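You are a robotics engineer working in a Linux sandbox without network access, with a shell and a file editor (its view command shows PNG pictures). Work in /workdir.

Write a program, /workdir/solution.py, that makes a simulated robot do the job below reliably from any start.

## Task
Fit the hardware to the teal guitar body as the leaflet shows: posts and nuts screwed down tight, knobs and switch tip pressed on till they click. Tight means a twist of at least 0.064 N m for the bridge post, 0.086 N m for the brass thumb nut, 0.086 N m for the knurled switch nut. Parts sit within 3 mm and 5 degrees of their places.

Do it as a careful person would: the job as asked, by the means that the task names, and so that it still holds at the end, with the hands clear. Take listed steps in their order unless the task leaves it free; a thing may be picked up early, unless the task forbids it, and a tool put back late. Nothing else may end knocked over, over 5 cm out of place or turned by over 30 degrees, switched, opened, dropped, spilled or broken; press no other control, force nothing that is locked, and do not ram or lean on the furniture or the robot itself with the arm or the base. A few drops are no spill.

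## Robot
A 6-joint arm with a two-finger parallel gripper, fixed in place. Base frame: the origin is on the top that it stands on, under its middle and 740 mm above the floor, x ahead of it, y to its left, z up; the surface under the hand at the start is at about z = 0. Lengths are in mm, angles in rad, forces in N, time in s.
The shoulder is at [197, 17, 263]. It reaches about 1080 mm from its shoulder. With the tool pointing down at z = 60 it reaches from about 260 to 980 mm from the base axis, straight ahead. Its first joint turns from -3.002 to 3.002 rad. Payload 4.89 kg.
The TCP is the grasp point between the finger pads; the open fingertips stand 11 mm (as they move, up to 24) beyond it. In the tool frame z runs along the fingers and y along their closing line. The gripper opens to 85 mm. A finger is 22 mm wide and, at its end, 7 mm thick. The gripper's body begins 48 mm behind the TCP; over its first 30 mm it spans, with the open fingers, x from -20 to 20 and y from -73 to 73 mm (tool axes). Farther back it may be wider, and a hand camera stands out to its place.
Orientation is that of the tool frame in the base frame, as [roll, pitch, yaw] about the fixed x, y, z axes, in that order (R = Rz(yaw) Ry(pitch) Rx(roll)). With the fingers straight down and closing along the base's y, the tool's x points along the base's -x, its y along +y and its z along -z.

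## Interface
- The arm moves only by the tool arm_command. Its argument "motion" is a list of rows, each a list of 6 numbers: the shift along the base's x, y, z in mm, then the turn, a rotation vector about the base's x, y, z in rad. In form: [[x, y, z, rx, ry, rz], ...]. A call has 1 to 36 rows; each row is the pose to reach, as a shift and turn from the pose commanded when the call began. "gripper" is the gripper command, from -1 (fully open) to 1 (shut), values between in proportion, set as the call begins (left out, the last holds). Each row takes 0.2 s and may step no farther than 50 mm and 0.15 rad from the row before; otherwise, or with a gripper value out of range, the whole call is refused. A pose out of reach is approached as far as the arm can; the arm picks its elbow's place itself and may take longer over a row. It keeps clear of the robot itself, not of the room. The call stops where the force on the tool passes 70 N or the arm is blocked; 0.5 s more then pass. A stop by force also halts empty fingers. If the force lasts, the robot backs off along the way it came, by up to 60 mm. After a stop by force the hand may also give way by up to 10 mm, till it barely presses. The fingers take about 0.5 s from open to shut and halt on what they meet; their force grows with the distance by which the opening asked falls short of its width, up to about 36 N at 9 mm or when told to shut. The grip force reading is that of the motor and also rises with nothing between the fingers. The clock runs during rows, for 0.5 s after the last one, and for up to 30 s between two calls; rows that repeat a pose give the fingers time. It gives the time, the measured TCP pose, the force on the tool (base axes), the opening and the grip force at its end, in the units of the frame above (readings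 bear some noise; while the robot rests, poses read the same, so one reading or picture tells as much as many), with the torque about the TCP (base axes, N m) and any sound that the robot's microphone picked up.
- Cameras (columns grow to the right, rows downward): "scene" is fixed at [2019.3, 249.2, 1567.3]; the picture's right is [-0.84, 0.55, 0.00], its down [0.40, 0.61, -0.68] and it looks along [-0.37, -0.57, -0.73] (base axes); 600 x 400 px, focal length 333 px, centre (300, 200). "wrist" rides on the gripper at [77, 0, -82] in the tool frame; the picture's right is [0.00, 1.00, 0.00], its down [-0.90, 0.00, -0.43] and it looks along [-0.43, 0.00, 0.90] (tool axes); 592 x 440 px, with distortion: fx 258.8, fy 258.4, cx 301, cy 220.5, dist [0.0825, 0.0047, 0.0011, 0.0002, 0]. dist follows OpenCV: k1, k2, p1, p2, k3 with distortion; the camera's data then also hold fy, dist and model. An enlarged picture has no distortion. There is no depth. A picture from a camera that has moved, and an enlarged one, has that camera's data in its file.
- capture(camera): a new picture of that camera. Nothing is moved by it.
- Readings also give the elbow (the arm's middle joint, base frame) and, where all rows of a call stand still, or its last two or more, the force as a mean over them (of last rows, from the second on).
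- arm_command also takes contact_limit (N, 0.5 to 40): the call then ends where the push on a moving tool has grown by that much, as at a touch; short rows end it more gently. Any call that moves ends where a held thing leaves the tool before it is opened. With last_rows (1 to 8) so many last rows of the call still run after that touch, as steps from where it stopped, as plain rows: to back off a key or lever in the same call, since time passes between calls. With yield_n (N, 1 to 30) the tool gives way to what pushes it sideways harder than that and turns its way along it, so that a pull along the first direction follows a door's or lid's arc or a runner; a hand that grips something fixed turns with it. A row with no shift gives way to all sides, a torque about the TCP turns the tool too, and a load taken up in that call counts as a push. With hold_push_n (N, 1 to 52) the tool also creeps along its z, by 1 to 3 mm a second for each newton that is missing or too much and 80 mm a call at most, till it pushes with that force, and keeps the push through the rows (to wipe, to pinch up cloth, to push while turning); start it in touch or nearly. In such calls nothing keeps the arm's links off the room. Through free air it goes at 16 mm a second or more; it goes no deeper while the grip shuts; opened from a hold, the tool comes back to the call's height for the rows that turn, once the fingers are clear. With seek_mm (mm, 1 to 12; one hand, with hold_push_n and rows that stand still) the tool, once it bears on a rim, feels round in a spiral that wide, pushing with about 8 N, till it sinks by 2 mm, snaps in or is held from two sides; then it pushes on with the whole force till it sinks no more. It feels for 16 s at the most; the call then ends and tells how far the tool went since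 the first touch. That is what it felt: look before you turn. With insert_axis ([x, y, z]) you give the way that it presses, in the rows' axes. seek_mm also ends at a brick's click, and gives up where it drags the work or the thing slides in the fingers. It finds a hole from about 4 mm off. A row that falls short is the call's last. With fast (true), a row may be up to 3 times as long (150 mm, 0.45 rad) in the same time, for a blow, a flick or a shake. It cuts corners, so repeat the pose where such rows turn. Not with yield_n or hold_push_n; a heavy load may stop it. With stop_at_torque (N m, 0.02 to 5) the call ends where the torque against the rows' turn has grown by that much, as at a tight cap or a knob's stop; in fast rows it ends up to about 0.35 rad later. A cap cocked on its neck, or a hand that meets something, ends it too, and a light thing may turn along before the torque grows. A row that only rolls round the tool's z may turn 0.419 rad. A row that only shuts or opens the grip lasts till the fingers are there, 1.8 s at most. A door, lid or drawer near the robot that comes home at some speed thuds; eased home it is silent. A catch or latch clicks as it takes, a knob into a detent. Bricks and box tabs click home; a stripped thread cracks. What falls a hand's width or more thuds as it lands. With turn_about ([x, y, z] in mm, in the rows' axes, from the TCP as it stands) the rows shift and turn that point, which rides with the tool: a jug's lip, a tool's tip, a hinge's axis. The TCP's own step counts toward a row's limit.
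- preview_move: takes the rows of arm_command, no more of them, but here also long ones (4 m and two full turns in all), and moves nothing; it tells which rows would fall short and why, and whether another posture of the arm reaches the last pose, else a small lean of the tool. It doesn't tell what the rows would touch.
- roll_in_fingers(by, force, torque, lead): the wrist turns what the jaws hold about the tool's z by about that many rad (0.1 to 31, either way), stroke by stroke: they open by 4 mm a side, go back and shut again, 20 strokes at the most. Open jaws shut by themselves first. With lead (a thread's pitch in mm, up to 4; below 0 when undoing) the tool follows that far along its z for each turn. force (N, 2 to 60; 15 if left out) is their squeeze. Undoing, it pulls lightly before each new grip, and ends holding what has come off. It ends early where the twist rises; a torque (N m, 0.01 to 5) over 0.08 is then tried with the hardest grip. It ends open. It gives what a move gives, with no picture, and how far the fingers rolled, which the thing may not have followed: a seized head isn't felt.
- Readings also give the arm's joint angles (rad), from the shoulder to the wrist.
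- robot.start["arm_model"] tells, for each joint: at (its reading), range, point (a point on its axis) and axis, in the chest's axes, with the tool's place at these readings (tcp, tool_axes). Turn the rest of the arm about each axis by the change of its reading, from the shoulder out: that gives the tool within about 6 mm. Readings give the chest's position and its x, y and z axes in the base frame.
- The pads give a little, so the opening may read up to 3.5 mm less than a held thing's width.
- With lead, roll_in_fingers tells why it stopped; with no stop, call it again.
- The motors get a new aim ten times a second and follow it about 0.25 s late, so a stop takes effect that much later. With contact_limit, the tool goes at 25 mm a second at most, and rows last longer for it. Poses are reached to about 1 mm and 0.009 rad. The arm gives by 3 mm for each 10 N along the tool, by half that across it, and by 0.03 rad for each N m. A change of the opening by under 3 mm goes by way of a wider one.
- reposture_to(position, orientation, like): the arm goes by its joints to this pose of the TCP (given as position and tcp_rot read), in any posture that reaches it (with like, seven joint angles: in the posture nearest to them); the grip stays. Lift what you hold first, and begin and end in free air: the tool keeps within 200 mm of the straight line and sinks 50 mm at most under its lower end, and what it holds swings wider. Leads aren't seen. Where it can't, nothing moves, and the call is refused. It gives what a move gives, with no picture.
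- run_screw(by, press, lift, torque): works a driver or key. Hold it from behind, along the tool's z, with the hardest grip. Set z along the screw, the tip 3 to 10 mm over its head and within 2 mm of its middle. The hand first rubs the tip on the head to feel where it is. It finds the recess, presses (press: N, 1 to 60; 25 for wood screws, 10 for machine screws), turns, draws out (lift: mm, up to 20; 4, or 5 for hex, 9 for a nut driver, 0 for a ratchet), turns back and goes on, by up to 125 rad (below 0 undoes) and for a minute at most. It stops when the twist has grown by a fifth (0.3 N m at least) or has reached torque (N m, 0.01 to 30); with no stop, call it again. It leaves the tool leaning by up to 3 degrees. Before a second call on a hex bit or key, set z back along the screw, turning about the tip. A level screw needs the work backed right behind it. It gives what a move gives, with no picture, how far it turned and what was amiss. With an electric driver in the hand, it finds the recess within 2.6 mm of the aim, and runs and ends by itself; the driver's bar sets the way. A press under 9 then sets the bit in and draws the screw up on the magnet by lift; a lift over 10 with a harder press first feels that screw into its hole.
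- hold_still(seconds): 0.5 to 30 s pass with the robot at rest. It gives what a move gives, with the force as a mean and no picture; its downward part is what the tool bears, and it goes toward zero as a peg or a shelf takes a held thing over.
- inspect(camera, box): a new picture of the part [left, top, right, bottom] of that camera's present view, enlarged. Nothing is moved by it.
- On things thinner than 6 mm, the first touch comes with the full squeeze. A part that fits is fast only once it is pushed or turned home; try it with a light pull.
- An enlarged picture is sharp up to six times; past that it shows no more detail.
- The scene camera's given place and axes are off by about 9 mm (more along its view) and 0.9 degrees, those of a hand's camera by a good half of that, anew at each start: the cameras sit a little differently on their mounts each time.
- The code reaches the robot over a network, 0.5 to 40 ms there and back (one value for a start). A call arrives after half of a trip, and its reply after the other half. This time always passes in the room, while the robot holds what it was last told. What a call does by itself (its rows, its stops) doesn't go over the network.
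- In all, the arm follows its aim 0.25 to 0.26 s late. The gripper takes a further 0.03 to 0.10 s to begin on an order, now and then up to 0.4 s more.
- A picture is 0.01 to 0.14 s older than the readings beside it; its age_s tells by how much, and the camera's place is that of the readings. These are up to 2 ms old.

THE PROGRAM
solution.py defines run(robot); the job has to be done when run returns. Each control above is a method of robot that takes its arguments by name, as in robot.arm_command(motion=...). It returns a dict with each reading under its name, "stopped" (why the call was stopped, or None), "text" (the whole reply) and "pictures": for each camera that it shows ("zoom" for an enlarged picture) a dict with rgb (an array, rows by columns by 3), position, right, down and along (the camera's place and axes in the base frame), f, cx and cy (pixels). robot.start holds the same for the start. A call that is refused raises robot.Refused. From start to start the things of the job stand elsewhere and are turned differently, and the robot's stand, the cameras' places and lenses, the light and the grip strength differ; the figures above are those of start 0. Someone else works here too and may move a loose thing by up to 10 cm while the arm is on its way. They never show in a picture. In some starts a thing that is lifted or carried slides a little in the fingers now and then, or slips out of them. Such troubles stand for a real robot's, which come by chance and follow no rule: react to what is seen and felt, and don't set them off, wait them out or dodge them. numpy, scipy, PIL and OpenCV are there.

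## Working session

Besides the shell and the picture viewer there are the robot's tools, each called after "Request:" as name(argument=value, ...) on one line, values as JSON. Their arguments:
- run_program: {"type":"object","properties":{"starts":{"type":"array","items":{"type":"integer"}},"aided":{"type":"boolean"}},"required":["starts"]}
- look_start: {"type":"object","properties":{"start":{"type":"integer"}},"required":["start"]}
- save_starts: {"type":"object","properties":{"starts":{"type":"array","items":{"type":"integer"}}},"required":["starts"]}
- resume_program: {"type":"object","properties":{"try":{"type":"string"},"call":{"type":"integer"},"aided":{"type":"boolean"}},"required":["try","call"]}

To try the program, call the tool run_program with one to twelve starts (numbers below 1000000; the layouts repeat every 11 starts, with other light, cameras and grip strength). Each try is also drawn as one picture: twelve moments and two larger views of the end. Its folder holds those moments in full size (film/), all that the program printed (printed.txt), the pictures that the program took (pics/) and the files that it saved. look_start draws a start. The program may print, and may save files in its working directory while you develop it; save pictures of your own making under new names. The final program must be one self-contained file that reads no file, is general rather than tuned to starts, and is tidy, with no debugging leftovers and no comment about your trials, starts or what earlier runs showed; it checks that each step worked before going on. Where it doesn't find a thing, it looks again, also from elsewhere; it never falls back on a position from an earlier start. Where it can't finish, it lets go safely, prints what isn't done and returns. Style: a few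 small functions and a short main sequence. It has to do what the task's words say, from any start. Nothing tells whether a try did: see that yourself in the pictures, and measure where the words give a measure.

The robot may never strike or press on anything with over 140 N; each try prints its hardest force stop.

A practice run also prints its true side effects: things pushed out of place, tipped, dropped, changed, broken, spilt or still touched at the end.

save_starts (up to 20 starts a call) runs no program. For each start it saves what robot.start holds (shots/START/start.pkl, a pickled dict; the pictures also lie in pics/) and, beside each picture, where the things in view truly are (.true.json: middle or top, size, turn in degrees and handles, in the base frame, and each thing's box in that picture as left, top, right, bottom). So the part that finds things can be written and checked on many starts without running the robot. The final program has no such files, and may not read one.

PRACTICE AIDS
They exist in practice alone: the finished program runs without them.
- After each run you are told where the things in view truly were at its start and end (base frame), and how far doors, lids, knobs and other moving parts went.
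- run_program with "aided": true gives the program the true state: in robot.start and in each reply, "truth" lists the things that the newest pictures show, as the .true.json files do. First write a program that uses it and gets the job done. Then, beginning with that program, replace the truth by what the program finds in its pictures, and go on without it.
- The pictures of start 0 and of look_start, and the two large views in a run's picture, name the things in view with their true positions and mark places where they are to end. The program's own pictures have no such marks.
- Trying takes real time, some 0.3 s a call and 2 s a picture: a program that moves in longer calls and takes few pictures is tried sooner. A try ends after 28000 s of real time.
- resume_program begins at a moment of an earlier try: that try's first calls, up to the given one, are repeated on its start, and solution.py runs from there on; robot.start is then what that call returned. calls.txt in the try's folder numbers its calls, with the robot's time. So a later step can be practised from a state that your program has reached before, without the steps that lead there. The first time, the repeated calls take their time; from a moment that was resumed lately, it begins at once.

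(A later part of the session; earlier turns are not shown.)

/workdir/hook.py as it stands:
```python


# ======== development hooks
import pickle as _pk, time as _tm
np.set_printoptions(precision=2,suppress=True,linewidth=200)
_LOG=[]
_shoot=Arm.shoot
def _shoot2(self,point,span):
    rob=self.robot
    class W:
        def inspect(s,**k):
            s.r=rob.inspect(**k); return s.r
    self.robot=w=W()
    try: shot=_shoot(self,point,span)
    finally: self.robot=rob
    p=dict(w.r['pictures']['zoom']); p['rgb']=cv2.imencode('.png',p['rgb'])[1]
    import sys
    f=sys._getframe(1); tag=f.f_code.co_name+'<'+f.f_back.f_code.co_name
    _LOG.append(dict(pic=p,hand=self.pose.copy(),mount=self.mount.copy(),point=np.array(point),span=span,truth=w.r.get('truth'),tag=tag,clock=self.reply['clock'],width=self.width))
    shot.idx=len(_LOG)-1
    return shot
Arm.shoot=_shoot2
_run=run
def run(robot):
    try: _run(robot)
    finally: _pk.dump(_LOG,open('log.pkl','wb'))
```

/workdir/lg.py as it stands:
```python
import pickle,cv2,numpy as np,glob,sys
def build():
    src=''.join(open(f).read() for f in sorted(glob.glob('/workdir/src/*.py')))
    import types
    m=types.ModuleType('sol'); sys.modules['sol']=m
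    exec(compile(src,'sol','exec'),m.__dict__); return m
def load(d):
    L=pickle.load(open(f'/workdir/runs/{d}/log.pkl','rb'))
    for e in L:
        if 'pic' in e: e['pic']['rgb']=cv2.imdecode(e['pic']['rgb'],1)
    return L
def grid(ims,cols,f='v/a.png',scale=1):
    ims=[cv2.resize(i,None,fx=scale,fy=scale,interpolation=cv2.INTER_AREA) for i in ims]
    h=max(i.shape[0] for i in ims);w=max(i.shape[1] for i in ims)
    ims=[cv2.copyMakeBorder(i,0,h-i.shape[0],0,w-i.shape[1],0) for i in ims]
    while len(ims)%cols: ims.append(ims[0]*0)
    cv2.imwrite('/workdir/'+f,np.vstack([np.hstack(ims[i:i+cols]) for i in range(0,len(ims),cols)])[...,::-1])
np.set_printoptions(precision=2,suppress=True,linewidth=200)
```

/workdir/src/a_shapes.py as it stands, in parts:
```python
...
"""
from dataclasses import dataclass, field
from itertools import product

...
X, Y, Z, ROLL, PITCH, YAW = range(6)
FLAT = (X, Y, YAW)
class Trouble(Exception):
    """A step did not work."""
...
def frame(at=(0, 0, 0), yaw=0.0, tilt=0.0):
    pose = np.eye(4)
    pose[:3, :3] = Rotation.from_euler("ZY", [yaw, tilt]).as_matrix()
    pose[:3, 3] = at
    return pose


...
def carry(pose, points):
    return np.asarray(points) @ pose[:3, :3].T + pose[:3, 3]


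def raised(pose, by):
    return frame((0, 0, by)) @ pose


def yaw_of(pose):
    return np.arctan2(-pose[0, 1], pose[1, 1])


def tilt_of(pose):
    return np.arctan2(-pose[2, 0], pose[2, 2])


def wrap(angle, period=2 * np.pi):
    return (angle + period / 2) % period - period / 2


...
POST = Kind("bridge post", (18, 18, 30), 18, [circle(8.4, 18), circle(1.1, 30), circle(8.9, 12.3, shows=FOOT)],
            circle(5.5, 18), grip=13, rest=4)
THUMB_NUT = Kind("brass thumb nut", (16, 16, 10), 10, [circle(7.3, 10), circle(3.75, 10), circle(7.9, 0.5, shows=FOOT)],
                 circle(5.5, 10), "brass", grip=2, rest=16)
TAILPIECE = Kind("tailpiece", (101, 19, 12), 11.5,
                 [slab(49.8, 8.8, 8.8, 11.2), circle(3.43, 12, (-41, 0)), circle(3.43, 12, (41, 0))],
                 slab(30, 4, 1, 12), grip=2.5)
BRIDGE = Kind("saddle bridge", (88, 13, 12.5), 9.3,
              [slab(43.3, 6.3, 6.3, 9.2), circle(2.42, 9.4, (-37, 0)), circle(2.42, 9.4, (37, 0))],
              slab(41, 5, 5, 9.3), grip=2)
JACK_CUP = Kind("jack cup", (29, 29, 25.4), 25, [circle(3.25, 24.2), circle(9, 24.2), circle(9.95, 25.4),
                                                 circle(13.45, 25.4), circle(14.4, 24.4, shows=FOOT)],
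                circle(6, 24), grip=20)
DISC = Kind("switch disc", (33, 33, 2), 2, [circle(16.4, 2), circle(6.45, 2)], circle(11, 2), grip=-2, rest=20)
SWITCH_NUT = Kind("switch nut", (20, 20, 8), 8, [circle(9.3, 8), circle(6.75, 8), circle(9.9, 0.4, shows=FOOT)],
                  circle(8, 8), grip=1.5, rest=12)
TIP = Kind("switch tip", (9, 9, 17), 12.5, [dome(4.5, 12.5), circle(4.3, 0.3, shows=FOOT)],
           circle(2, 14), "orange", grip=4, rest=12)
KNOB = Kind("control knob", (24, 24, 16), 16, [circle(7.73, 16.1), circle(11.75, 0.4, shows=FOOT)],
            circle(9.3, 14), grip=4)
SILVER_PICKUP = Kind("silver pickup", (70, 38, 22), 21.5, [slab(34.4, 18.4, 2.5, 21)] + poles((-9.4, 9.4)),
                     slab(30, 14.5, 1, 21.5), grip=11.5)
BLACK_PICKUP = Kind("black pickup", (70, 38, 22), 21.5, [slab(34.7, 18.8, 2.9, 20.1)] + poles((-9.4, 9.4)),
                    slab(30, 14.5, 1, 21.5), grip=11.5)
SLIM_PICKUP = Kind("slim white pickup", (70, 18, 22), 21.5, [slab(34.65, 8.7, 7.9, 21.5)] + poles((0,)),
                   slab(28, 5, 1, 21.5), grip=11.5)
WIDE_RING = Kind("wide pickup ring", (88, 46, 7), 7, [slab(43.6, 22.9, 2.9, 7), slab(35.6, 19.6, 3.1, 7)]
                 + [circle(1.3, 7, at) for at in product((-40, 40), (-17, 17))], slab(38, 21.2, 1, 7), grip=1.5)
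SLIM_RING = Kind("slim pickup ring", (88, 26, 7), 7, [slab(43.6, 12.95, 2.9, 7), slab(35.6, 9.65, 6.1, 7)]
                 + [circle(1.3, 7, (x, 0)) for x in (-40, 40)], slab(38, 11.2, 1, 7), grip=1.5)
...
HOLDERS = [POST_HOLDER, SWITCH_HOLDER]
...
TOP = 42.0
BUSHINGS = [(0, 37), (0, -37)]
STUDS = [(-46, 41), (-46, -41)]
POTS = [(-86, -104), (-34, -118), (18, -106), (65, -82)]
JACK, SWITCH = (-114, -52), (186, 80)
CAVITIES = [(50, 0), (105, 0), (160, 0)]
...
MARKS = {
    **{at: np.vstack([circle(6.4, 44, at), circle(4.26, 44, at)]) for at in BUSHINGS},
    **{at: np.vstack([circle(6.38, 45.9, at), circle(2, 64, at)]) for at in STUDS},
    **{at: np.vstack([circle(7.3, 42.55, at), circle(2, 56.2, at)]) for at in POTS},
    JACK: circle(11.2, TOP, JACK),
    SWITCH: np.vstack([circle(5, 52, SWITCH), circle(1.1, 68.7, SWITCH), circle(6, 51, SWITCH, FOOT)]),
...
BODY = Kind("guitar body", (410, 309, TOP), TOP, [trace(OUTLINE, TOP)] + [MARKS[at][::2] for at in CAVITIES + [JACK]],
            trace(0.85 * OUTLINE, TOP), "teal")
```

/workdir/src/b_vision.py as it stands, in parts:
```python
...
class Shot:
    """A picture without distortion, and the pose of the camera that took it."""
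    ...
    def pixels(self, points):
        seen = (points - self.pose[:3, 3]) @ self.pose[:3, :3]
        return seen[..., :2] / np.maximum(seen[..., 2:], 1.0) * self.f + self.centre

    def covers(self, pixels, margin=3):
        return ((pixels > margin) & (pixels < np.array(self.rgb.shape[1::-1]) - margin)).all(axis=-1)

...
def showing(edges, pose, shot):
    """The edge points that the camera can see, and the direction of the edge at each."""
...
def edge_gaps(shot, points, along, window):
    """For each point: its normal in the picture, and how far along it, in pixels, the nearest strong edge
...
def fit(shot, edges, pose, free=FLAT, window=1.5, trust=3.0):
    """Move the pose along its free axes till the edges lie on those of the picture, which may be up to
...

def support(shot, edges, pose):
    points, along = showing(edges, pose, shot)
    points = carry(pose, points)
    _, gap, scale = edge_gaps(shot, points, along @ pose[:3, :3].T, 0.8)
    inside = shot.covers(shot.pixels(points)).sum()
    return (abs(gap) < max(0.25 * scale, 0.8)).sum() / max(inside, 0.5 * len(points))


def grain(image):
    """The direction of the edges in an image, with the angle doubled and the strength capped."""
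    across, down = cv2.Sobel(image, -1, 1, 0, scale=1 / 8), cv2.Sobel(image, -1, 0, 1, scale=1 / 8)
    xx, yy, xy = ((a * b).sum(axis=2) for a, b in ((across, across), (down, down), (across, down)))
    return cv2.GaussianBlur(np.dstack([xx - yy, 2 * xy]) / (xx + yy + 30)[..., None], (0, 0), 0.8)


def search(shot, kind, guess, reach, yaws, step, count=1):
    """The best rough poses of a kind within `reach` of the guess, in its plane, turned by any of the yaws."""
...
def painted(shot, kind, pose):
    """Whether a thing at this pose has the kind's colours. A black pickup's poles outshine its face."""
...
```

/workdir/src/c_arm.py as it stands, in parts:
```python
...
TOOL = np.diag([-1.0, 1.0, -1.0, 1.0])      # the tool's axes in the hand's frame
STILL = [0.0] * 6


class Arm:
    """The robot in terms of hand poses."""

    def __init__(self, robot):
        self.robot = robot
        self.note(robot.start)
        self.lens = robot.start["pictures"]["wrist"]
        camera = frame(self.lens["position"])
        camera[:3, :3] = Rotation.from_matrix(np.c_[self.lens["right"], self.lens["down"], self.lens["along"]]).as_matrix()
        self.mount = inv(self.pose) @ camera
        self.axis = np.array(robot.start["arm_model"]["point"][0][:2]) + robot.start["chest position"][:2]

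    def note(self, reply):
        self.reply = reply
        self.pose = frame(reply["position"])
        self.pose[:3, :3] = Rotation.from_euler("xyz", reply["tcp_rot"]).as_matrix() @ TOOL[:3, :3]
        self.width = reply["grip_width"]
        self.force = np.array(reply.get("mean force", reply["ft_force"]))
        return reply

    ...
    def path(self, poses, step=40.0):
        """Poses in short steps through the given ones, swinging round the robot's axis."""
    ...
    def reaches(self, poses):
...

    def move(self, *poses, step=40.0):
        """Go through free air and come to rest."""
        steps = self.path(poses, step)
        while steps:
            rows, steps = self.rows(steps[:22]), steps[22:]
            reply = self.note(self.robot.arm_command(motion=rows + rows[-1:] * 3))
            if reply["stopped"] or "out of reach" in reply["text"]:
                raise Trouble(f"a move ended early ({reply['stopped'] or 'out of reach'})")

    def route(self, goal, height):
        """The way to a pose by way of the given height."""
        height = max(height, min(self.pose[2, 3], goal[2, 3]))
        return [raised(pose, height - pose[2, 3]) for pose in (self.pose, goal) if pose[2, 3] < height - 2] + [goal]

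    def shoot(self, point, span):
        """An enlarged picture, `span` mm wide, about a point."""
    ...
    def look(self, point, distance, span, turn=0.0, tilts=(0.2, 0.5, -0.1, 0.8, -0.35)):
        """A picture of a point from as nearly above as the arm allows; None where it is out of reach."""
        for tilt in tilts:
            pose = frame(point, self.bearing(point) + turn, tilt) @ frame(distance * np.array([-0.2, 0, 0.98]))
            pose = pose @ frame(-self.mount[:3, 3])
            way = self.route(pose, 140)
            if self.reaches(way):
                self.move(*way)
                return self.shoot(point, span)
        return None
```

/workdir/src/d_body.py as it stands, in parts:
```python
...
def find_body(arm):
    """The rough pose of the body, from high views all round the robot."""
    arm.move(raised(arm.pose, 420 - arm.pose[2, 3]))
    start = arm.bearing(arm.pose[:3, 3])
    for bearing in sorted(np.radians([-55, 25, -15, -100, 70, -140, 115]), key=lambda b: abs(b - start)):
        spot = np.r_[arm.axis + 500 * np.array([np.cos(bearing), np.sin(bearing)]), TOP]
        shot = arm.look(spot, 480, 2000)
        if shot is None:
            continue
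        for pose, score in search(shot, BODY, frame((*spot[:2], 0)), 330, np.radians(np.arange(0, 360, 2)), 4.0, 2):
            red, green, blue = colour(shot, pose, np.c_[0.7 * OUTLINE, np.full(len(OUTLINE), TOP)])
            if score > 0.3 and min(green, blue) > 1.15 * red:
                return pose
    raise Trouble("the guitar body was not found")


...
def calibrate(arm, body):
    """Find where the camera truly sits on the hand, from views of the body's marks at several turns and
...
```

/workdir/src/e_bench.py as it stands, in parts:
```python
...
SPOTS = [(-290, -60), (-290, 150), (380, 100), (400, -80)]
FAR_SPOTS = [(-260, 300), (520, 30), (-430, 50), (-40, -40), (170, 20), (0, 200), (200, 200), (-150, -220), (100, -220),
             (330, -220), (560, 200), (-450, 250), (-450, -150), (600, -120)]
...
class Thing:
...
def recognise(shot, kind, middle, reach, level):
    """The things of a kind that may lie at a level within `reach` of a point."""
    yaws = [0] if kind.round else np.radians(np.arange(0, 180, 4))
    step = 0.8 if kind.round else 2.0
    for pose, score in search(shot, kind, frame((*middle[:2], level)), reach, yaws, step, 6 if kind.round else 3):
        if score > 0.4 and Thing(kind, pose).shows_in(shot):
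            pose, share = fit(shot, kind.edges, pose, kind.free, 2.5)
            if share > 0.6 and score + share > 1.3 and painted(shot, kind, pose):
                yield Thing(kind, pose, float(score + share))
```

```bash
cd /workdir && python - <<'E'
s=open('src/b_vision.py').read()
a=s.index('def support('); b=s.index('def grain(')
s=s[:a]+'''def support(shot, edges, pose):
    """The share of the edges in view that the picture bears out. Ends count as much as sides."""
    points, along = showing(edges, pose, shot)
    points, is_end = carry(pose, points), abs(along[:, 1]) > abs(along[:, 0])
    _, gap, scale = edge_gaps(shot, points, along @ pose[:3, :3].T, 0.8)
    inside, met = shot.covers(shot.pixels(points)), abs(gap) < max(0.25 * scale, 0.8)
    return np.mean([met[group].sum() / max(inside[group].sum(), 0.5 * group.sum(), 1) for group in (is_end, ~is_end)])


'''+s[b:]
open('src/b_vision.py','w').write(s)
s=open('src/e_bench.py').read()
s=s.replace("score > 0.4 and","score > 0.3 and").replace("score + share > 1.3","score + share > 1.25").replace("step = 0.8 if kind.round else 2.0","step = 0.8 if kind.round else 1.7")
open('src/e_bench.py','w').write(s)
E
cat > d8.py <<'E'
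from lg import *
S=build(); from sol import *
for n in (0,6,8,9):
  L=load(f'012_start{n}'); e=[e for e in L if e['span']==360][3]
  shot=Shot(e['pic'],e['hand']@e['mount'])
  for step in (2,1.7,1.3):
    k=BLACK_PICKUP
    out=[]
    for pose,sc in search(shot,k,frame((*e['point'][:2],0)),210,np.radians(np.arange(0,180,4)),step,4):
        p,s=fit(shot,k.edges,pose,FLAT,2.5); out.append(f'{pose[:2,3]} {sc:.2f} {s:.2f} {painted(shot,k,p)}')
    print(n,step,out)
E
python d8.py
```

```text
0 2 ['[ 316.44 -143.98] 0.84 0.37 True', '[424.44   6.02] 0.83 0.80 False', '[ 426.44 -169.98] 0.65 0.85 True', '[308.44 -21.98] 0.47 0.43 False']
0 1.7 ['[426.14   5.22] 0.87 0.79 False', '[ 315.64 -144.38] 0.87 0.37 True', '[ 426.14 -169.88] 0.66 0.86 True', '[307.14 -23.68] 0.48 0.43 False']
0 1.3 ['[425.54   4.92] 0.91 0.79 False', '[ 316.34 -144.58] 0.87 0.37 True', '[ 425.54 -169.28] 0.64 0.86 True', '[307.24 -22.38] 0.49 0.43 False']
6 2 ['[409.9  -11.53] 0.78 0.82 False', '[ 319.9  -171.53] 0.77 0.36 True', '[ 449.9  -165.53] 0.63 0.78 True', '[323.9  -97.53] 0.52 0.49 True']
6 1.7 ['[ 318.2  -174.53] 0.82 0.42 False', '[408.3  -11.33] 0.82 0.81 False', '[ 450.8  -164.33] 0.66 0.77 True', '[323.3  -98.03] 0.52 0.48 True']
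6 1.3 ['[ 319.   -174.03] 0.87 0.42 False', '[408.7  -11.53] 0.85 0.81 False', '[ 450.3  -164.93] 0.66 0.77 True', '[304.7  -25.83] 0.51 0.43 True']
8 2 ['[ 42.44 388.08] 0.86 0.69 False', '[194.44 270.08] 0.78 0.40 True', '[ 68.44 272.08] 0.70 0.37 True', '[226.44 376.08] 0.63 0.81 True']
8 1.7 ['[ 41.84 387.98] 0.86 0.69 False', '[194.84 270.68] 0.80 0.40 True', '[ 67.34 272.38] 0.72 0.37 True', '[227.14 376.08] 0.65 0.81 True']
8 1.3 ['[ 42.94 387.58] 0.87 0.69 False', '[195.04 269.28] 0.85 0.39 True', '[ 67.64 271.88] 0.75 0.37 True', '[226.24 377.18] 0.67 0.80 True']
9 2 ['[ 314.4  -157.88] 0.88 0.37 True', '[410.4  -21.88] 0.81 0.88 False', '[ 418.4  -177.88] 0.64 0.83 True', '[322.4  -25.88] 0.59 0.51 False']
9 1.7 ['[ 313.9  -157.88] 0.89 0.37 True', '[410.8  -20.18] 0.83 0.88 False', '[ 417.6  -178.28] 0.65 0.83 True', '[322.4  -21.88] 0.64 0.40 False']
9 1.3 ['[411.2  -20.98] 0.88 0.88 False', '[ 313.7  -158.78] 0.84 0.37 True', '[ 417.7  -178.28] 0.67 0.83 True', '[321.5  -20.98] 0.61 0.40 False']
```

```bash
cd /workdir && python - <<'E'
s=open('src/a_shapes.py').read()
s=s.replace("from dataclasses import dataclass, field\n","from collections import Counter\nfrom dataclasses import dataclass\n")
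open('src/a_shapes.py','w').write(s)

s=open('src/c_arm.py').read()
a=s.index('    def move('); b=s.index('    def route(')
s=s[:a]+'''    def command(self, rows, **options):
        return self.note(self.robot.arm_command(motion=rows, **options))

    def move(self, *poses, step=40.0):
        """Go through free air and come to rest."""
        steps = self.path(poses, step)
        while steps:
            rows, steps = self.rows(steps[:22]), steps[22:]
            reply = self.command(rows + rows[-1:] * 3)
            if reply["stopped"] or "out of reach" in reply["text"]:
                raise Trouble(f"a move ended early ({reply['stopped'] or 'out of reach'})")

    def settle(self, goal, points, within):
        """Go to a pose, and correct till the given points of the hand are this close to their places."""
        for _ in range(8):
            miss = carry(self.pose, points) - carry(goal, points)
            if norm(miss * (1, 1, 0.4), axis=1).max() < within:
                return
            self.move(goal)

    def sink(self, goal, force, step):
        """Go down to a pose in steps of this length, or till the push has grown by the force.
        Returns how far above the pose the hand has ended."""
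        rows = self.rows(self.path([goal], max(step, (self.pose[2, 3] - goal[2, 3]) / 30)))
        self.command(rows + rows[-1:] * 2, contact_limit=force)
        return self.pose[2, 3] - goal[2, 3]

    def lift(self, by, step=10.0):
        self.move(raised(self.pose, by), step=step)

    def grip(self, width):
        self.command([STILL] * 4, gripper=1 - 2 * width / 85)

'''+s[b:]
s=s.replace('''STILL = [0.0] * 6

''','''STILL = [0.0] * 6
CRUISE = 150.0                              # a height of the TCP at which hand and load clear everything


def finger_reach(width):
    """How far the fingertips stand beyond the TCP at an opening."""
    return np.sqrt(57.15 ** 2 - (width / 2 - 6) ** 2) - 32.85


def hand_hull(width):
    """Points on the outside of the open fingers, and on the camera's underside."""
    profile = [(0, 0), (3.5, 0), (7, 0), (7, 8), (13, 9), (13, 20), (13, 33), (36, 40)]
    fingers = [(x, side * (width / 2 + out), z - finger_reach(width))
               for x in (-11, -5.5, 0, 5.5, 11) for side in (-1, 1) for out, z in profile]
    return np.array(fingers + [(x, y, 62) for x in (-100, -60, 60) for y in (-20, 20)])

''')
s=s.replace("def route(self, goal, height):","def route(self, goal, height=CRUISE):").replace("way = self.route(pose, 140)","way = self.route(pose)")
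open('src/c_arm.py','w').write(s)

s=open('src/d_body.py').read()
a=s.index('    arm.move(raised(arm.pose, 420'); b=s.index('    raise Trouble("the guitar body was not found")')
s=s[:a]+'''    arm.lift(420 - arm.pose[2, 3], 40)
    near = sorted(np.radians([-50, 25]), key=lambda bearing: abs(bearing - arm.bearing(arm.pose[:3, 3])))
    for bearing in [*near, *np.radians([-15, -80, 65, 100])]:
        spot = np.r_[arm.axis + 500 * np.array([np.cos(bearing), np.sin(bearing)]), TOP]
        shot = arm.look(spot, 480, 2000)
        if shot is None:
            continue
        for pose, score in search(shot, BODY, frame((*spot[:2], 0)), 330, np.radians(np.arange(0, 360, 2)), 4.0, 2):
            if score > 0.48 and painted(shot, BODY, pose):
                return pose
'''+s[b:]
open('src/d_body.py','w').write(s)

s=open('src/e_bench.py').read()
s=s.replace("step, 6 if kind.round else 3)","step, 6 if kind.round else 5)")
s+='''

class Bench:
    """The body, and the loose things as they were last seen."""

    def __init__(self, arm, body, kinds):
        self.arm, self.body = arm, body
        self.loose = Counter(kinds + HOLDERS)
        self.things = []

    def scan(self, spot, levels):
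        """Look at a spot about the body for kinds at their levels."""
        point = carry(self.body, (*spot, 10))
        shot = self.arm.look(point, 330, 390)
        if shot is None:
            return
        seen = self.things + [thing for kind, level in levels for thing in recognise(shot, kind, point, 220, level)]
        self.things = []
        for thing in sorted(seen, key=lambda thing: -thing.merit):
            if len(self.all(thing.kind)) < self.loose[thing.kind] and not any(map(thing.overlaps, self.things)):
                self.things.append(thing)

    def all(self, kind):
        return [thing for thing in self.things if thing.kind is kind]

    def missing(self):
        return [kind for kind, count in self.loose.items() if len(self.all(kind)) < count]

    def survey(self):
        """Find all the loose things anew."""
        self.things = []
        for spot in SPOTS:
            self.scan(spot, [(kind, kind.rest) for kind in +self.loose])
        for spot in FAR_SPOTS:
            if self.missing():
                self.scan(spot, [(kind, level) for kind in self.missing() for level in {kind.rest, 0}])
        print('survey',[(t.kind.name,t.pose[:3,3].round(1).tolist(),round(t.merit,2)) for t in self.things])  # dev

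    def room(self, thing, points):
        """How far the points are from everything but this thing and its holder."""
        others = [other for other in self.things if other is not thing and not (other.kind in HOLDERS and thing.kind.rest)]
        return min(other.gap(points) for other in others + [Thing(BODY, self.body)])

    def refit(self):
        """Measure the body's place from where the camera is now."""
        camera = self.arm.pose @ self.arm.mount
        shot = self.arm.shoot(carry(camera, (0, 20, 170)), 240)
        pose, share = fit(shot, np.vstack(list(MARKS.values())), self.body, FLAT, 2.0)
        d=inv(self.body)@pose; print('  body',d[:2,3],round(np.degrees(yaw_of(d)),2),round(share,2))  # dev
        self.body = pose
'''
open('src/e_bench.py','w').write(s)
E
cat > src/f_pick.py <<'E'
# ---------------------------------------------------------------- picking up

SLACK = 7.0     # how much wider than a part the fingers open
HOVER = 60.0    # height from which a part is measured


def grip_pose(kind, turn, tilt, offset):
    """The hand's pose in a part's frame. A tilted hand holds the part near the pads' lower corner."""
    corner = 11 * max(0.0, 1 - tilt / 0.75)
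    return (frame(yaw=turn) @ frame((offset + corner, 0, kind.grip), 0, tilt)
            @ frame((-11, 0, finger_reach(kind.size[1]))))


def awkwardness(arm, bench, pose):
    """Low where the camera, or the wrist of a tilted hand, is on the knobs' side of the body, away from
    the leaflet. Infinite where the wrist is too near the robot or too far from it."""
    if not 225 < norm(carry(pose, (0, 0, 242))[:2] - arm.axis) < 900:
        return np.inf
    tilt = tilt_of(pose)
    away = yaw_of(bench.body) + (np.pi / 2 if tilt < 0.15 else -np.pi / 2)
    return 12 * tilt + abs(wrap(yaw_of(pose) - away))


def plan_grip(arm, bench, thing):
    """The easiest grip on a thing that the arm reaches and that has room for the fingers."""
    kind, options = thing.kind, []
    turns = np.radians(np.arange(0, 360, 15 if kind.round else 180))
    for turn, tilt, offset in product(turns, (0, 0.2, 0.4, 0.6, 0.75), (0,) if kind.round else (0, -10, 10, -20, 20)):
        hold = grip_pose(kind, turn, tilt, offset)
        cost = awkwardness(arm, bench, thing.pose @ hold) + abs(offset) / 8
        if np.isfinite(cost):
            room = bench.room(thing, carry(thing.pose @ hold, hand_hull(kind.size[1] + SLACK)))
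            options.append((cost + 2 * max(0, 5 - room) + 30 * (room < 1), hold))
    for n,(cost, hold) in enumerate(sorted(options, key=lambda option: option[0])[:60]):
        goal = thing.pose @ hold
        if arm.reaches(arm.route(raised(goal, HOVER)) + [goal]):
            print('  grip',n,round(cost,1),'yaw',round(np.degrees(yaw_of(goal))),'tilt',round(tilt_of(goal),2),hold[:3,3])  # dev
            return hold
    raise Trouble("there is no way to grip it")


def measure(arm, kind, guess, reach):
    """The pose of a part that lies near the guess, from a close picture."""
    shot = arm.shoot(carry(guess, (0, 0, kind.face)), 1.2 * kind.size[0] + 3 * reach)
    yaws = [0] if kind.round else np.radians(np.arange(-10, 11, 2))
    rough, _ = search(shot, kind, guess, reach, yaws, 0.3 if kind.round else 0.7)[0]
    pose, share = fit(shot, kind.edges, rough, kind.free)
    d=inv(guess)@pose; print('  measure',d[:3,3],round(np.degrees(yaw_of(d)),2),round(share,2))  # dev
    if share < 0.5:
        raise Trouble("it is not where it was expected")
    return pose


def pick(arm, bench, thing):
    """Take a thing and lift it. Returns its pose in the hand."""
    kind, hold = thing.kind, plan_grip(arm, bench, thing)
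    arm.grip(kind.size[1] + SLACK)
    arm.move(*arm.route(raised(thing.pose @ hold, HOVER)))
    thing.pose = measure(arm, kind, thing.pose, 12)
    goal, tips = thing.pose @ hold, hand_hull(kind.size[1])[:80:8]
    arm.settle(raised(goal, kind.size[2] - kind.grip + 6), tips, 0.8)
    if arm.sink(goal, 8, 4) > 2.5:
        raise Trouble("the fingers met something on their way down")
    arm.settle(goal, tips, 0.4)
    arm.grip(0)
    print('  width',arm.width,arm.force)  # dev
    if not -4.5 < arm.width - kind.size[1] < 1.5:
        raise Trouble("the fingers did not close on it")
    lying = thing.pose @ frame(yaw=wrap(yaw_of(arm.pose) - yaw_of(thing.pose), 2 * np.pi if kind.round else np.pi))
    held = inv(arm.pose) @ measure(arm, kind, lying, 3)
    arm.lift(30)
    return held
E
cat > src/g_place.py <<'E'
# ---------------------------------------------------------------- fitting

@dataclass
class Seat:
    kind: Kind
    at: tuple           # in the body's frame
    entry: float        # height of the part's underside when it meets its mate
    home: float         # and when it is home
    finish: str = "lay"


SEATS = ([Seat(POST, at, 44, 32, "screw") for at in BUSHINGS] + [Seat(TAILPIECE, (-46, 0), 64, 46)]
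         + [Seat(THUMB_NUT, at, 64, 58, "screw") for at in STUDS]
         + [Seat(JACK_CUP, JACK, TOP, 20), Seat(BRIDGE, (0, 0), 62, 50), Seat(DISC, SWITCH, 52, TOP),
            Seat(SWITCH_NUT, SWITCH, 52, 44, "screw")]
         + [Seat(kind, at, TOP, 32) for kind, at in zip((SILVER_PICKUP, SLIM_PICKUP, BLACK_PICKUP), CAVITIES)]
         + [Seat(kind, at, 54, TOP) for kind, at in zip((WIDE_RING, SLIM_RING, WIDE_RING), CAVITIES)]
         + [Seat(TIP, SWITCH, 68.7, 58, "press")] + [Seat(KNOB, at, 56.2, 44, "press") for at in POTS])


def plan_turn(arm, bench, seat, held, turn):
    """The yaw on the body that the part is to have: for a long one, that nearest to the yaw it has."""
    if seat.kind.round:
        turns = np.radians(np.arange(0, 360, 15))
    else:
        turns = [np.pi / 2, -np.pi / 2]
    def hand(turn):
        return bench.body @ frame((*seat.at, seat.home), turn) @ inv(held)
    key = (lambda t: awkwardness(arm, bench, hand(t))) if seat.kind.round else (lambda t: abs(wrap(yaw_of(hand(t)) - yaw_of(arm.pose))))
    for turn in sorted(turns, key=key):
        if arm.reaches(arm.route(raised(hand(turn), HOVER)) + [hand(turn)]):
            return turn
    raise Trouble("its seat is out of reach")


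def in_hand(arm, kind, held):
    pose = arm.pose @ held
    shot = arm.shoot(carry(pose, (0, 0, kind.face)), 1.2 * kind.size[0] + 9)
    for free in (kind.free, (X,Y,Z), (X,Y,Z,PITCH)):  # dev
        p,s=fit(shot,kind.edges,pose,free); d=inv(pose)@p; print('  in hand',d[:3,3],Rotation.from_matrix(d[:3,:3]).as_rotvec(degrees=True),round(s,2))  # dev
    return held


def place(arm, bench, seat, held):
    kind = seat.kind
    turn = plan_turn(arm, bench, seat, held, 0)
    def hand(z):
        return bench.body @ frame((*seat.at, z), turn) @ inv(held)
    top = 68.7 if seat.at == SWITCH else seat.entry
    arm.move(*arm.route(hand(top + 40)))
    bench.refit()
    held = in_hand(arm, kind, held)
    ends = carry(held, np.array([(-1, 0, 0), (1, 0, 0)]) * (0 if kind.round else kind.size[0] / 2 - 8))
    arm.settle(hand(top + 4), ends, 0.6)
    arm.settle(hand(seat.entry + 2), ends, 0.25)
    def tell(tag):  # dev
        d=inv(hand(0))@arm.pose; p=inv(bench.body)@arm.pose@held; print('  ',tag,p[:3,3]-(*seat.at,0),arm.force,arm.reply['wrist_torque'],arm.width,arm.reply['stopped'],arm.reply.get('sound'))  # dev
    tell('above')
    low = seat.home - min(kind.grip, 0)
    arm.sink(hand(max(low,seat.entry - 4)), 10, 1)
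    tell('entered')
    if not arm.reply['stopped']:
        arm.sink(hand(low - 1.5), 10, 1.5)
        tell('sunk')
    arm.shoot(carry(hand(seat.entry)@held,(0,0,5)),1.5*kind.size[0]+30)
    if seat.finish == "press":
        arm.sink(hand(low - 12), 35, 1)
        tell('pressed'); print(arm.reply['text'])
    if seat.finish == "screw":
        if tilt_of(arm.pose)>0.1:
            arm.grip(kind.size[1]+SLACK); arm.lift(50)
            g=bench.body@frame((*seat.at,seat.entry))@grip_pose(kind,np.pi/2,0,0)
            arm.move(raised(g,50)); arm.shoot(carry(bench.body,(*seat.at,55)),60); arm.settle(raised(g,10),ends,0.4); arm.sink(g,8,3); arm.settle(g,ends,0.3); held=inv(grip_pose(kind,np.pi/2,0,0))
        for _ in range(4):
            r=arm.note(arm.robot.roll_in_fingers(by=12,force=20,torque=0.15,lead=1.25)); print(r['text']); tell('rolled')
            arm.shoot(carry(arm.pose,(0,0,-20)),60)
            if 'twist' in r['text']: break
    arm.grip(kind.size[1] + SLACK)
    arm.lift(HOVER)
    measure(arm, kind, bench.body @ frame((*seat.at, seat.home), turn), 8)


def run(robot):
    arm = Arm(robot)
    bench = Bench(arm, calibrate(arm, find_body(arm)), [seat.kind for seat in SEATS])
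    print('body',bench.body[:3,3],np.degrees(yaw_of(bench.body)))  # dev
    bench.survey()
    for seat in SEATS:
        if not _wanted(seat): continue  # dev
        print(seat.kind.name, seat.at, arm.reply['clock'])  # dev
        try:
            thing = bench.all(seat.kind)[0]
            held = pick(arm, bench, thing)
            bench.things.remove(thing)
            bench.loose[seat.kind] -= 1
            place(arm, bench, seat, held)
        except Trouble as trouble:
            print("TROUBLE", trouble, arm.reply['text'])
            arm.grip(min(arm.width + SLACK, 85))
            arm.lift(80)
E
cat > build.py <<'E'
import sys,glob,re
src=''.join(open(f).read().rstrip('\n')+'\n\n\n' for f in sorted(glob.glob('/workdir/src/*.py'))).rstrip('\n')+'\n'
if sys.argv[1]=='final':
    src=''.join(l for l in src.splitlines(True) if not l.rstrip().endswith('# dev'))
else:
    only=sys.argv[2] if len(sys.argv)>2 else 'range(20)'
    src+='\n\n'+open('/workdir/hook.py').read()+f'\ndef _wanted(seat): return [s is seat for s in SEATS].index(True) in {only}\n'
open('/workdir/solution.py','w').write(src)
E
python build.py dev "[0,2,3,5]" && python -m pyflakes solution.py 2>/dev/null | head; python -c "import solution"
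```

```text
(no output)
```

Request:
run_program(starts=[0], aided=true)

```text
start 0: the program ran to its end; ended at 498 s after 157 calls; force stops 0; side effects: none; picture: runs/013_start0/film.png
truly, at the start (base frame, mm): black pickup middle [426.0, -169.0, 11.0], turned 95.0 degrees; wide pickup ring middle [313.0, -147.0, 4.0], turned 88.0 degrees; slim white pickup middle [452.0, -58.0, 11.0], turned 97.0 degrees; slim pickup ring middle [341.0, -82.0, 4.0], turned 97.0 degrees; silver pickup middle [425.0, 6.0, 11.0], turned 87.0 degrees; wide pickup ring middle [296.0, -17.0, 4.0], turned 82.0 degrees; saddle bridge middle [423.0, -689.0, 6.0], turned 98.0 degrees; tailpiece middle [397.0, -754.0, 6.0], turned 71.0 degrees; jack cup middle [465.0, -813.0, 13.0], turned 116.0 degrees; switch disc middle [190.0, -116.0, 21.0], turned 86.0 degrees; bridge post middle [154.0, -767.0, 19.0], turned 99.0 degrees; bridge post middle [147.0, -726.0, 19.0], turned 99.0 degrees; brass thumb nut middle [160.0, -809.0, 21.0], turned 99.0 degrees; control knob middle [304.0, -681.0, 8.0], turned 89.0 degrees; control knob middle [233.0, -769.0, 8.0], turned 112.0 degrees; control knob middle [231.0, -822.0, 8.0], turned 54.0 degrees
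truly, at the end (base frame, mm): black pickup middle [426.0, -169.0, 11.0], turned 95.0 degrees; wide pickup ring middle [313.0, -147.0, 4.0], turned 88.0 degrees; slim white pickup middle [452.0, -58.0, 11.0], turned 97.0 degrees; silver pickup middle [425.0, 6.0, 11.0], turned 87.0 degrees; wide pickup ring middle [296.0, -17.0, 4.0], turned 82.0 degrees; saddle bridge middle [423.0, -689.0, 6.0], turned 98.0 degrees; tailpiece middle [310.0, -526.0, 52.0], turned 90.0 degrees; jack cup middle [487.0, -811.0, 13.0], turned 136.0 degrees; control knob middle [233.0, -769.0, 8.0], turned 112.0 degrees; control knob middle [231.0, -822.0, 8.0], turned 54.0 degrees; control knob middle [429.0, -866.0, 8.0], turned 76.0 degrees; post holder middle [157.0, -788.0, 11.0], turned 99.0 degrees; teal guitar body middle [312.0, -428.0, 35.0], turned 90.0 degrees
st axes: [[1.0, 0.0, 0.0], [0.0, 1.0, 0.0], [0.0, 0.0, 1.0]]
fingers rolled: 12.008
strokes: 5
   rolled [ 0.33  0.02 61.36] [ 0.05  0.02 -0.08] [-0.02, 0.03, -0.01] 24.5 None None
clock: 410.2
position: [269.0, -525.0, 86.1]
tcp_rot: [-3.122, 0.007, 1.116]
ft_force: [0.1, -0.3, 0.1]
mean force: [-0.03, 0.2, -0.01]
wrist_torque: [-0.02, 0.0, 0.02]
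grip_width: 23.4
grip_force: 0.0
joint angles: [-1.422, 0.506, 0.0, 1.958, 2.461, 1.59, 0.604]
elbow: [97.0, -204.9, 635.2]
chest position: [0.2, -0.0, 263.0]
chest axes: [[1.0, 0.0, 0.0], [0.0, 1.0, 0.0], [0.0, 0.0, 1.0]]
fingers rolled: 12.008
strokes: 5
   rolled [ 0.07  0.52 60.16] [-0.03  0.2  -0.01] [-0.02, 0.0, 0.02] 23.4 None None
clock: 458.4
position: [269.0, -525.1, 84.6]
tcp_rot: [-3.121, -0.004, 1.684]
ft_force: [0.0, 0.2, 0.0]
mean force: [0.01, 0.07, -0.03]
wrist_torque: [0.01, 0.0, 0.0]
grip_width: 24.4
grip_force: 0.1
joint angles: [-1.422, 0.51, 0.0, 1.96, 2.466, 1.592, 0.035]
elbow: [96.6, -204.6, 631.7]
chest position: [0.2, -0.0, 263.0]
chest axes: [[1.0, 0.0, 0.0], [0.0, 1.0, 0.0], [0.0, 0.0, 1.0]]
fingers rolled: 12.008
strokes: 6
   rolled [-0.    0.33 58.66] [ 0.01  0.07 -0.03] [0.01, 0.0, 0.0] 24.4 None None
clock: 472.8
position: [268.8, -524.9, 84.2]
tcp_rot: [-3.128, 0.016, 0.76]
ft_force: [-0.3, 0.6, 0.0]
mean force: [0.16, -0.05, -0.02]
wrist_torque: [0.03, 0.03, 0.0]
grip_width: 23.6
grip_force: 0.0
joint angles: [-1.422, 0.51, 0.0, 1.962, 2.47, 1.592, 0.96]
elbow: [97.7, -204.0, 635.2]
chest position: [0.2, -0.0, 263.0]
chest axes: [[1.0, 0.0, 0.0], [0.0, 1.0, 0.0], [0.0, 0.0, 1.0]]
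fingers rolled: 1.868
strokes: 3
stopped: the twist at the wrist rose to the torque asked for
   rolled [ 0.11  0.86 58.26] [ 0.16 -0.05 -0.02] [0.03, 0.03, 0.0] 23.6 the twist at the wrist rose to the torque asked for None
  measure [ 0.55 -0.31  0.  ] 0.0 0.71
jack cup (-114, -52) 476.5
  grip 5 4.5 yaw 120 tilt 0.2 [-0.99  1.72 45.38]
  measure [0.29 0.   0.  ] -0.0 0.96
  width 0.0 [-0.98  1.19  6.73]
TROUBLE the fingers did not close on it clock: 492.6
position: [463.8, -811.6, 48.9]
tcp_rot: [-3.141, -0.21, -1.042]
ft_force: [-1.5, 1.8, 6.8]
mean force: [-0.98, 1.19, 6.73]
wrist_torque: [0.0, -0.02, 0.03]
grip_width: 0.0
grip_force: 28.5
joint angles: [-1.271, 1.171, 0.0, 0.831, 2.204, 1.524, 2.918]
elbow: [181.7, -370.7, 428.0]
joints allow a turn about the tool's z of: [0.0, -5.934]
chest position: [0.2, -0.0, 263.0]
chest axes: [[1.0, 0.0, 0.0001], [0.0, 1.0, -0.0002], [-0.0001, 0.0002, 1.0]]
```

```bash
cd /workdir && grep -v -E "^(clock|position|tcp_rot|ft_force|mean force|wrist_torque|grip_|joint|elbow|chest)" runs/013_start0/printed.txt; python -c "
from lg import *
L=load('013_start0')
ims=[]
for i,e in enumerate(L):
    if 'look' in e['tag']: continue
    im=e['pic']['rgb'].copy(); cv2.putText(im,f\"{i} {e['tag']}\",(5,25),0,0.8,(255,255,0),2); ims.append(im)
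grid(ims,6,scale=0.42)
"
```

```text
body [ 310.18 -480.08    0.04] 90.02072745610089
survey [('control knob', [429.1, -865.6, 0.0], 1.95), ('control knob', [232.6, -768.8, 0.0], 1.94), ('control knob', [303.7, -681.2, 0.0], 1.91), ('switch disc', [190.0, -116.6, 20.0], 1.9), ('control knob', [231.1, -821.8, 0.0], 1.89), ('slim pickup ring', [341.1, -81.4, 0.0], 1.88), ('wide pickup ring', [312.7, -146.9, 0.0], 1.88), ('wide pickup ring', [295.4, -17.7, 0.0], 1.87), ('bridge post', [153.4, -767.4, 4.0], 1.86), ('brass thumb nut', [160.2, -808.8, 16.0], 1.86), ('silver pickup', [425.5, 5.9, 0.0], 1.85), ('post holder', [156.9, -788.1, 0.0], 1.85), ('brass thumb nut', [167.0, -850.2, 16.0], 1.82), ('slim white pickup', [451.7, -57.8, 0.0], 1.81), ('tailpiece', [397.1, -753.5, 0.0], 1.8), ('switch parts holder', [192.9, -74.6, 0.0], 1.77), ('switch nut', [193.3, -68.7, 12.0], 1.75), ('saddle bridge', [422.9, -689.3, 0.0], 1.75), ('bridge post', [146.5, -726.0, 4.0], 1.74), ('switch tip', [196.2, -26.9, 12.0], 1.63), ('black pickup', [426.2, -169.3, 0.0], 1.54), ('jack cup', [464.9, -813.2, 0.0], 1.42)]
bridge post (0, 37) 88.3
  grip 0 0.0 yaw 180 tilt -0.0 [ 0.    0.   37.22]
  measure [ 0.01 -0.2   0.  ] -0.0 0.72
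  width 17.5 [-0.22  0.17  0.09]
  measure [0.37 0.34 0.  ] 0.0 0.88
  body [ 0.2  -0.02] -0.03 0.54
  in hand [-0.02  0.01  0.  ] [ 0. -0.  0.] 0.9
  in hand [-0.34  0.    0.45] [ 0. -0.  0.] 0.89
  in hand [-0.06 -0.    0.4 ] [ 0.   -0.71 -0.  ] 0.92
   above [-0.48 -0.1  46.16] [-0.09  0.21 -0.05] [-0.01, -0.03, 0.02] 17.5 None None
   entered [ 0.23  0.61 40.36] [-0.24 -0.12 -0.61] [0.02, -0.01, 0.01] 17.5 None None
   sunk [-0.07  0.01 36.76] [-0.9 -0.3 -0.2] [0.0, 0.03, 0.02] 17.5 stopped in row 4: the force on the tool changed by as much as was asked; the commanded pose now lies on the row's line, as far along as the tool got None
fingers rolled: 12.008
strokes: 5
   rolled [ 0.29  0.42 34.56] [-0.32  0.02 -0.07] [0.03, 0.0, 0.01] 26.4 None None
fingers rolled: 12.008
strokes: 5
   rolled [ 0.13  0.26 31.56] [-0.23 -0.06  0.  ] [-0.03, 0.01, -0.03] 26.4 None None
fingers rolled: 1.449
strokes: 3
stopped: the twist at the wrist rose to the torque asked for
   rolled [ 0.84  0.63 31.47] [0.04 0.05 0.46] [-0.04, 0.0, 0.01] 27.7 the twist at the wrist rose to the torque asked for None
  measure [ 0.31 -0.54  0.  ] 0.0 0.74
tailpiece (-46, 0) 248.7
  grip 0 0.3 yaw 161 tilt -0.0 [ 0.    0.   26.69]
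  measure [-0.16 -0.07  0.  ] -0.01 0.97
  width 18.8 [-0.09 -0.05  0.42]
  measure [-0.11  0.34  0.  ] 0.02 0.8
  body [0.2  0.33] -0.01 0.68
  in hand [-0.03 -0.    0.  ] [-0.   -0.   -0.04] 0.89
  in hand [-0.17 -0.01  0.22] [-0. -0. -0.] 0.9
  in hand [ 0.05  0.01 -0.11] [-0.  -0.3  0. ] 0.9
   above [ 0.18  0.42 66.16] [-0.01  0.13 -0.89] [0.01, 0.01, 0.0] 18.8 None None
   entered [ 0.5  -0.09 60.16] [ 0.14 -0.49 -0.85] [-0.03, 0.06, 0.04] 18.8 None None
   sunk [-0.45 -0.59 45.96] [-0.62  1.34  3.01] [0.04, 0.02, 0.0] 18.8 None None
  measure [-0.72  0.18  0.  ] 0.08 0.88
brass thumb nut (-46, 41) 287.8
  grip 0 0.0 yaw 180 tilt -0.0 [ 0.    0.   26.26]
  measure [ 0.22 -0.18  0.  ] -0.0 0.76
  width 15.8 [-0.13  0.16  0.01]
  measure [0.27 0.26 0.  ] 0.0 0.91
  body [ 0.21 -0.21] -0.12 0.27
  in hand [-0.02  0.    0.  ] [ 0. -0.  0.] 0.92
  in hand [-0.39 -0.    0.47] [ 0. -0.  0.] 0.93
  in hand [-0.13 -0.    0.27] [ 0.   -0.63  0.  ] 0.93
   above [-0.17 -0.02 65.86] [-0.14 -0.14 -0.01] [0.0, 0.01, -0.01] 15.2 None None
   entered [-0.07 -0.12 63.66] [0.4 0.9 0.5] [0.04, 0.0, -0.04] 15.2 stopped in row 4: the force on the tool changed by as much as was asked; the commanded pose now lies on the row's line, as far along as the tool got None
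fingers rolled: 12.008
strokes: 5
   rolled [ 0.33  0.02 61.36] [ 0.05  0.02 -0.08] [-0.02, 0.03, -0.01] 24.5 None None
fingers rolled: 12.008
strokes: 5
   rolled [ 0.07  0.52 60.16] [-0.03  0.2  -0.01] [-0.02, 0.0, 0.02] 23.4 None None
fingers rolled: 12.008
strokes: 6
   rolled [-0.    0.33 58.66] [ 0.01  0.07 -0.03] [0.01, 0.0, 0.0] 24.4 None None
fingers rolled: 1.868
strokes: 3
stopped: the twist at the wrist rose to the torque asked for
   rolled [ 0.11  0.86 58.26] [ 0.16 -0.05 -0.02] [0.03, 0.03, 0.0] 23.6 the twist at the wrist rose to the torque asked for None
  measure [ 0.55 -0.31  0.  ] 0.0 0.71
jack cup (-114, -52) 476.5
  grip 5 4.5 yaw 120 tilt 0.2 [-0.99  1.72 45.38]
  measure [0.29 0.   0.  ] -0.0 0.96
  width 0.0 [-0.98  1.19  6.73]
TROUBLE the fingers did not close on it clock: 492.6
```

View /workdir/v/a.png

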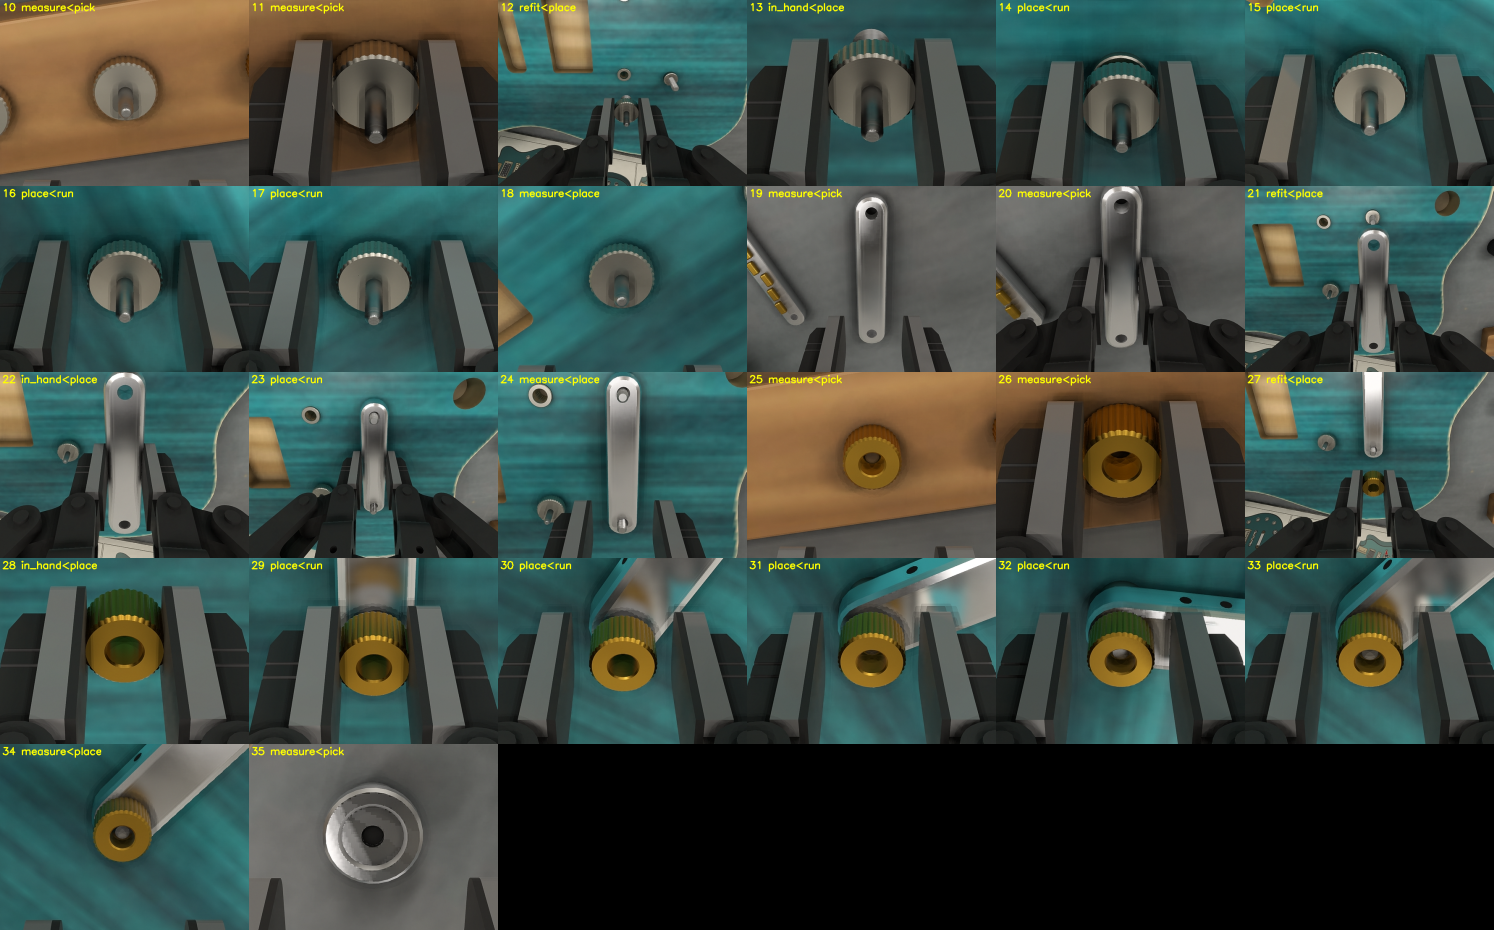

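```bash
cd /workdir && tail -14 runs/013_start0/calls.txt; ls runs/013_start0/film; cat m3.py | head -30; python -c "
import pickle
L=pickle.load(open('runs/010_start0/log.pkl','rb'))
print(len(L),L[0].keys())
print([(i,e.get('tag')) for i,e in enumerate(L) if 'cup' in str(e.get('tag'))])
"
```

```text
144 476.9 s preview_move
145 476.9 s preview_move
146 477.0 s preview_move
147 478.5 s arm_command
148 483.5 s arm_command
149 483.5 s inspect
150 485.1 s arm_command
151 486.5 s arm_command
152 488.2 s arm_command
153 489.5 s arm_command
154 490.9 s arm_command
155 492.6 s arm_command
156 494.6 s arm_command
157 497.5 s arm_command
00_0s.png
01_17s.png
02_30s.png
03_53s.png
04_86s.png
05_108s.png
06_130s.png
07_186s.png
08_259s.png
09_305s.png
10_410s.png
11_498s.png
exec(open('m2.py').read().split('I=[]')[0])
I=rounds('sw',(230,-295.4),[(5,53,0),(6,52,1),(1.1,69,0),(6,42.2,1)])
I+=rounds('pot3',(416,-462.4),[(7.3,42.7,0),(2,56,0)])
grid(I,6,'v/b.png')
def longp(tag,xyw,x0,f):
    x=dict(x=xyw[0],y=xyw[1],w=xyw[2],**x0)
    def mod(p,v):
        R=Rot.from_rotvec([0,0,p['w']],degrees=True).as_matrix()
        return [(P@R.T+[p['x'],p['y'],0],N@R.T,k) for (P,N),k in f(p)]
    W=views(tag)
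    x,_=fit(W,mod,x,m,(6,4),free=['x','y','w'])
    x,ims=fit(W,mod,x,m,(4,3,2,2),draw=(3,480,1.15)); print(tag,end=' '); pr(x); return ims[:2]
I=[]
I+=longp('tail',(397,-754.5,71),dict(a=8,b=49,z=12.3,h=41,hr=3.4,A=9.5,B=50.5,Z=10.5,F=.3),lambda p:[(box(0,0,p['z'],p['a'],p['b'],p['a']),0),(box(0,0,p['F'],p['A'],p['B'],p['A']),1)]+[(circ(0,s*p['h'],p['z'],p['hr']),0) for s in(-1,1)])
I+=longp('bridge',(423,-689.5,98),dict(a=6,b=43.5,z=10.3,h=37,hr=2.4,A=6.5,B=44,F=.3),lambda p:[(box(0,0,p['z'],p['a'],p['b'],p['a']),0),(box(0,0,p['F'],p['A'],p['B'],p['A']),1)]+[(circ(0,s*p['h'],p['z'],p['hr']),0) for s in(-1,1)])
I+=longp('wring',(313,-147.5,88),dict(a=23,b=44,r=3,z=7.3,A=19.6,B=35.6,R=3,hx=17,hy=40,hr=1.5),lambda p:[(box(0,0,p['z'],p['a'],p['b'],p['r']),0),(box(0,0,p['z'],p['A'],p['B'],p['R']),0)]+[(circ(t*p['hx'],s*p['hy'],p['z'],p['hr']),0) for s in(-1,1) for t in(-1,1)])
I+=longp('sring',(341,-82.5,97),dict(a=13,b=44,r=3,z=7.3,A=9.6,B=35.6,R=6,hy=40,hr=1.5),lambda p:[(box(0,0,p['z'],p['a'],p['b'],p['r']),0),(box(0,0,p['z'],p['A'],p['B'],p['R']),0)]+[(circ(0,s*p['hy'],p['z'],p['hr']),0) for s in(-1,1)])
dots=lambda p,xs:[(circ(t*p['dx'],s*p['dy'],p['dz'],p['dr']),0) for s in np.arange(-2.5,3) for t in xs]
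I+=longp('black',(426,-169.5,95),dict(a=19,b=35,r=3,z=20,dx=9.5,dy=10.4,dz=22.3,dr=2.4),lambda p:[(box(0,0,p['z'],p['a'],p['b'],p['r']),0)]+dots(p,(-1,1)))
I+=longp('silver',(425,5.5,87),dict(a=18.5,b=34.5,r=3,z=22,dx=9.5,dy=10.4,dz=22.3,dr=2.4),lambda p:[(box(0,0,p['z'],p['a'],p['b'],p['r']),0)]+dots(p,(-1,1)))
I+=longp('slim',(452,-58.5,97),dict(a=8.7,b=34.7,r=8,z=22,dx=0,dy=10.4,dz=22.3,dr=2.4),lambda p:[(box(0,0,p['z'],p['a'],p['b'],p['r']),0)]+dots(p,(0,)))
grid([i[60:420] for i in I],4)
129 dict_keys(['tag', 'X', 'pic', 'truth', 'read'])
[(76, 'cup'), (82, 'cup'), (88, 'cup'), (94, 'cup')]
```

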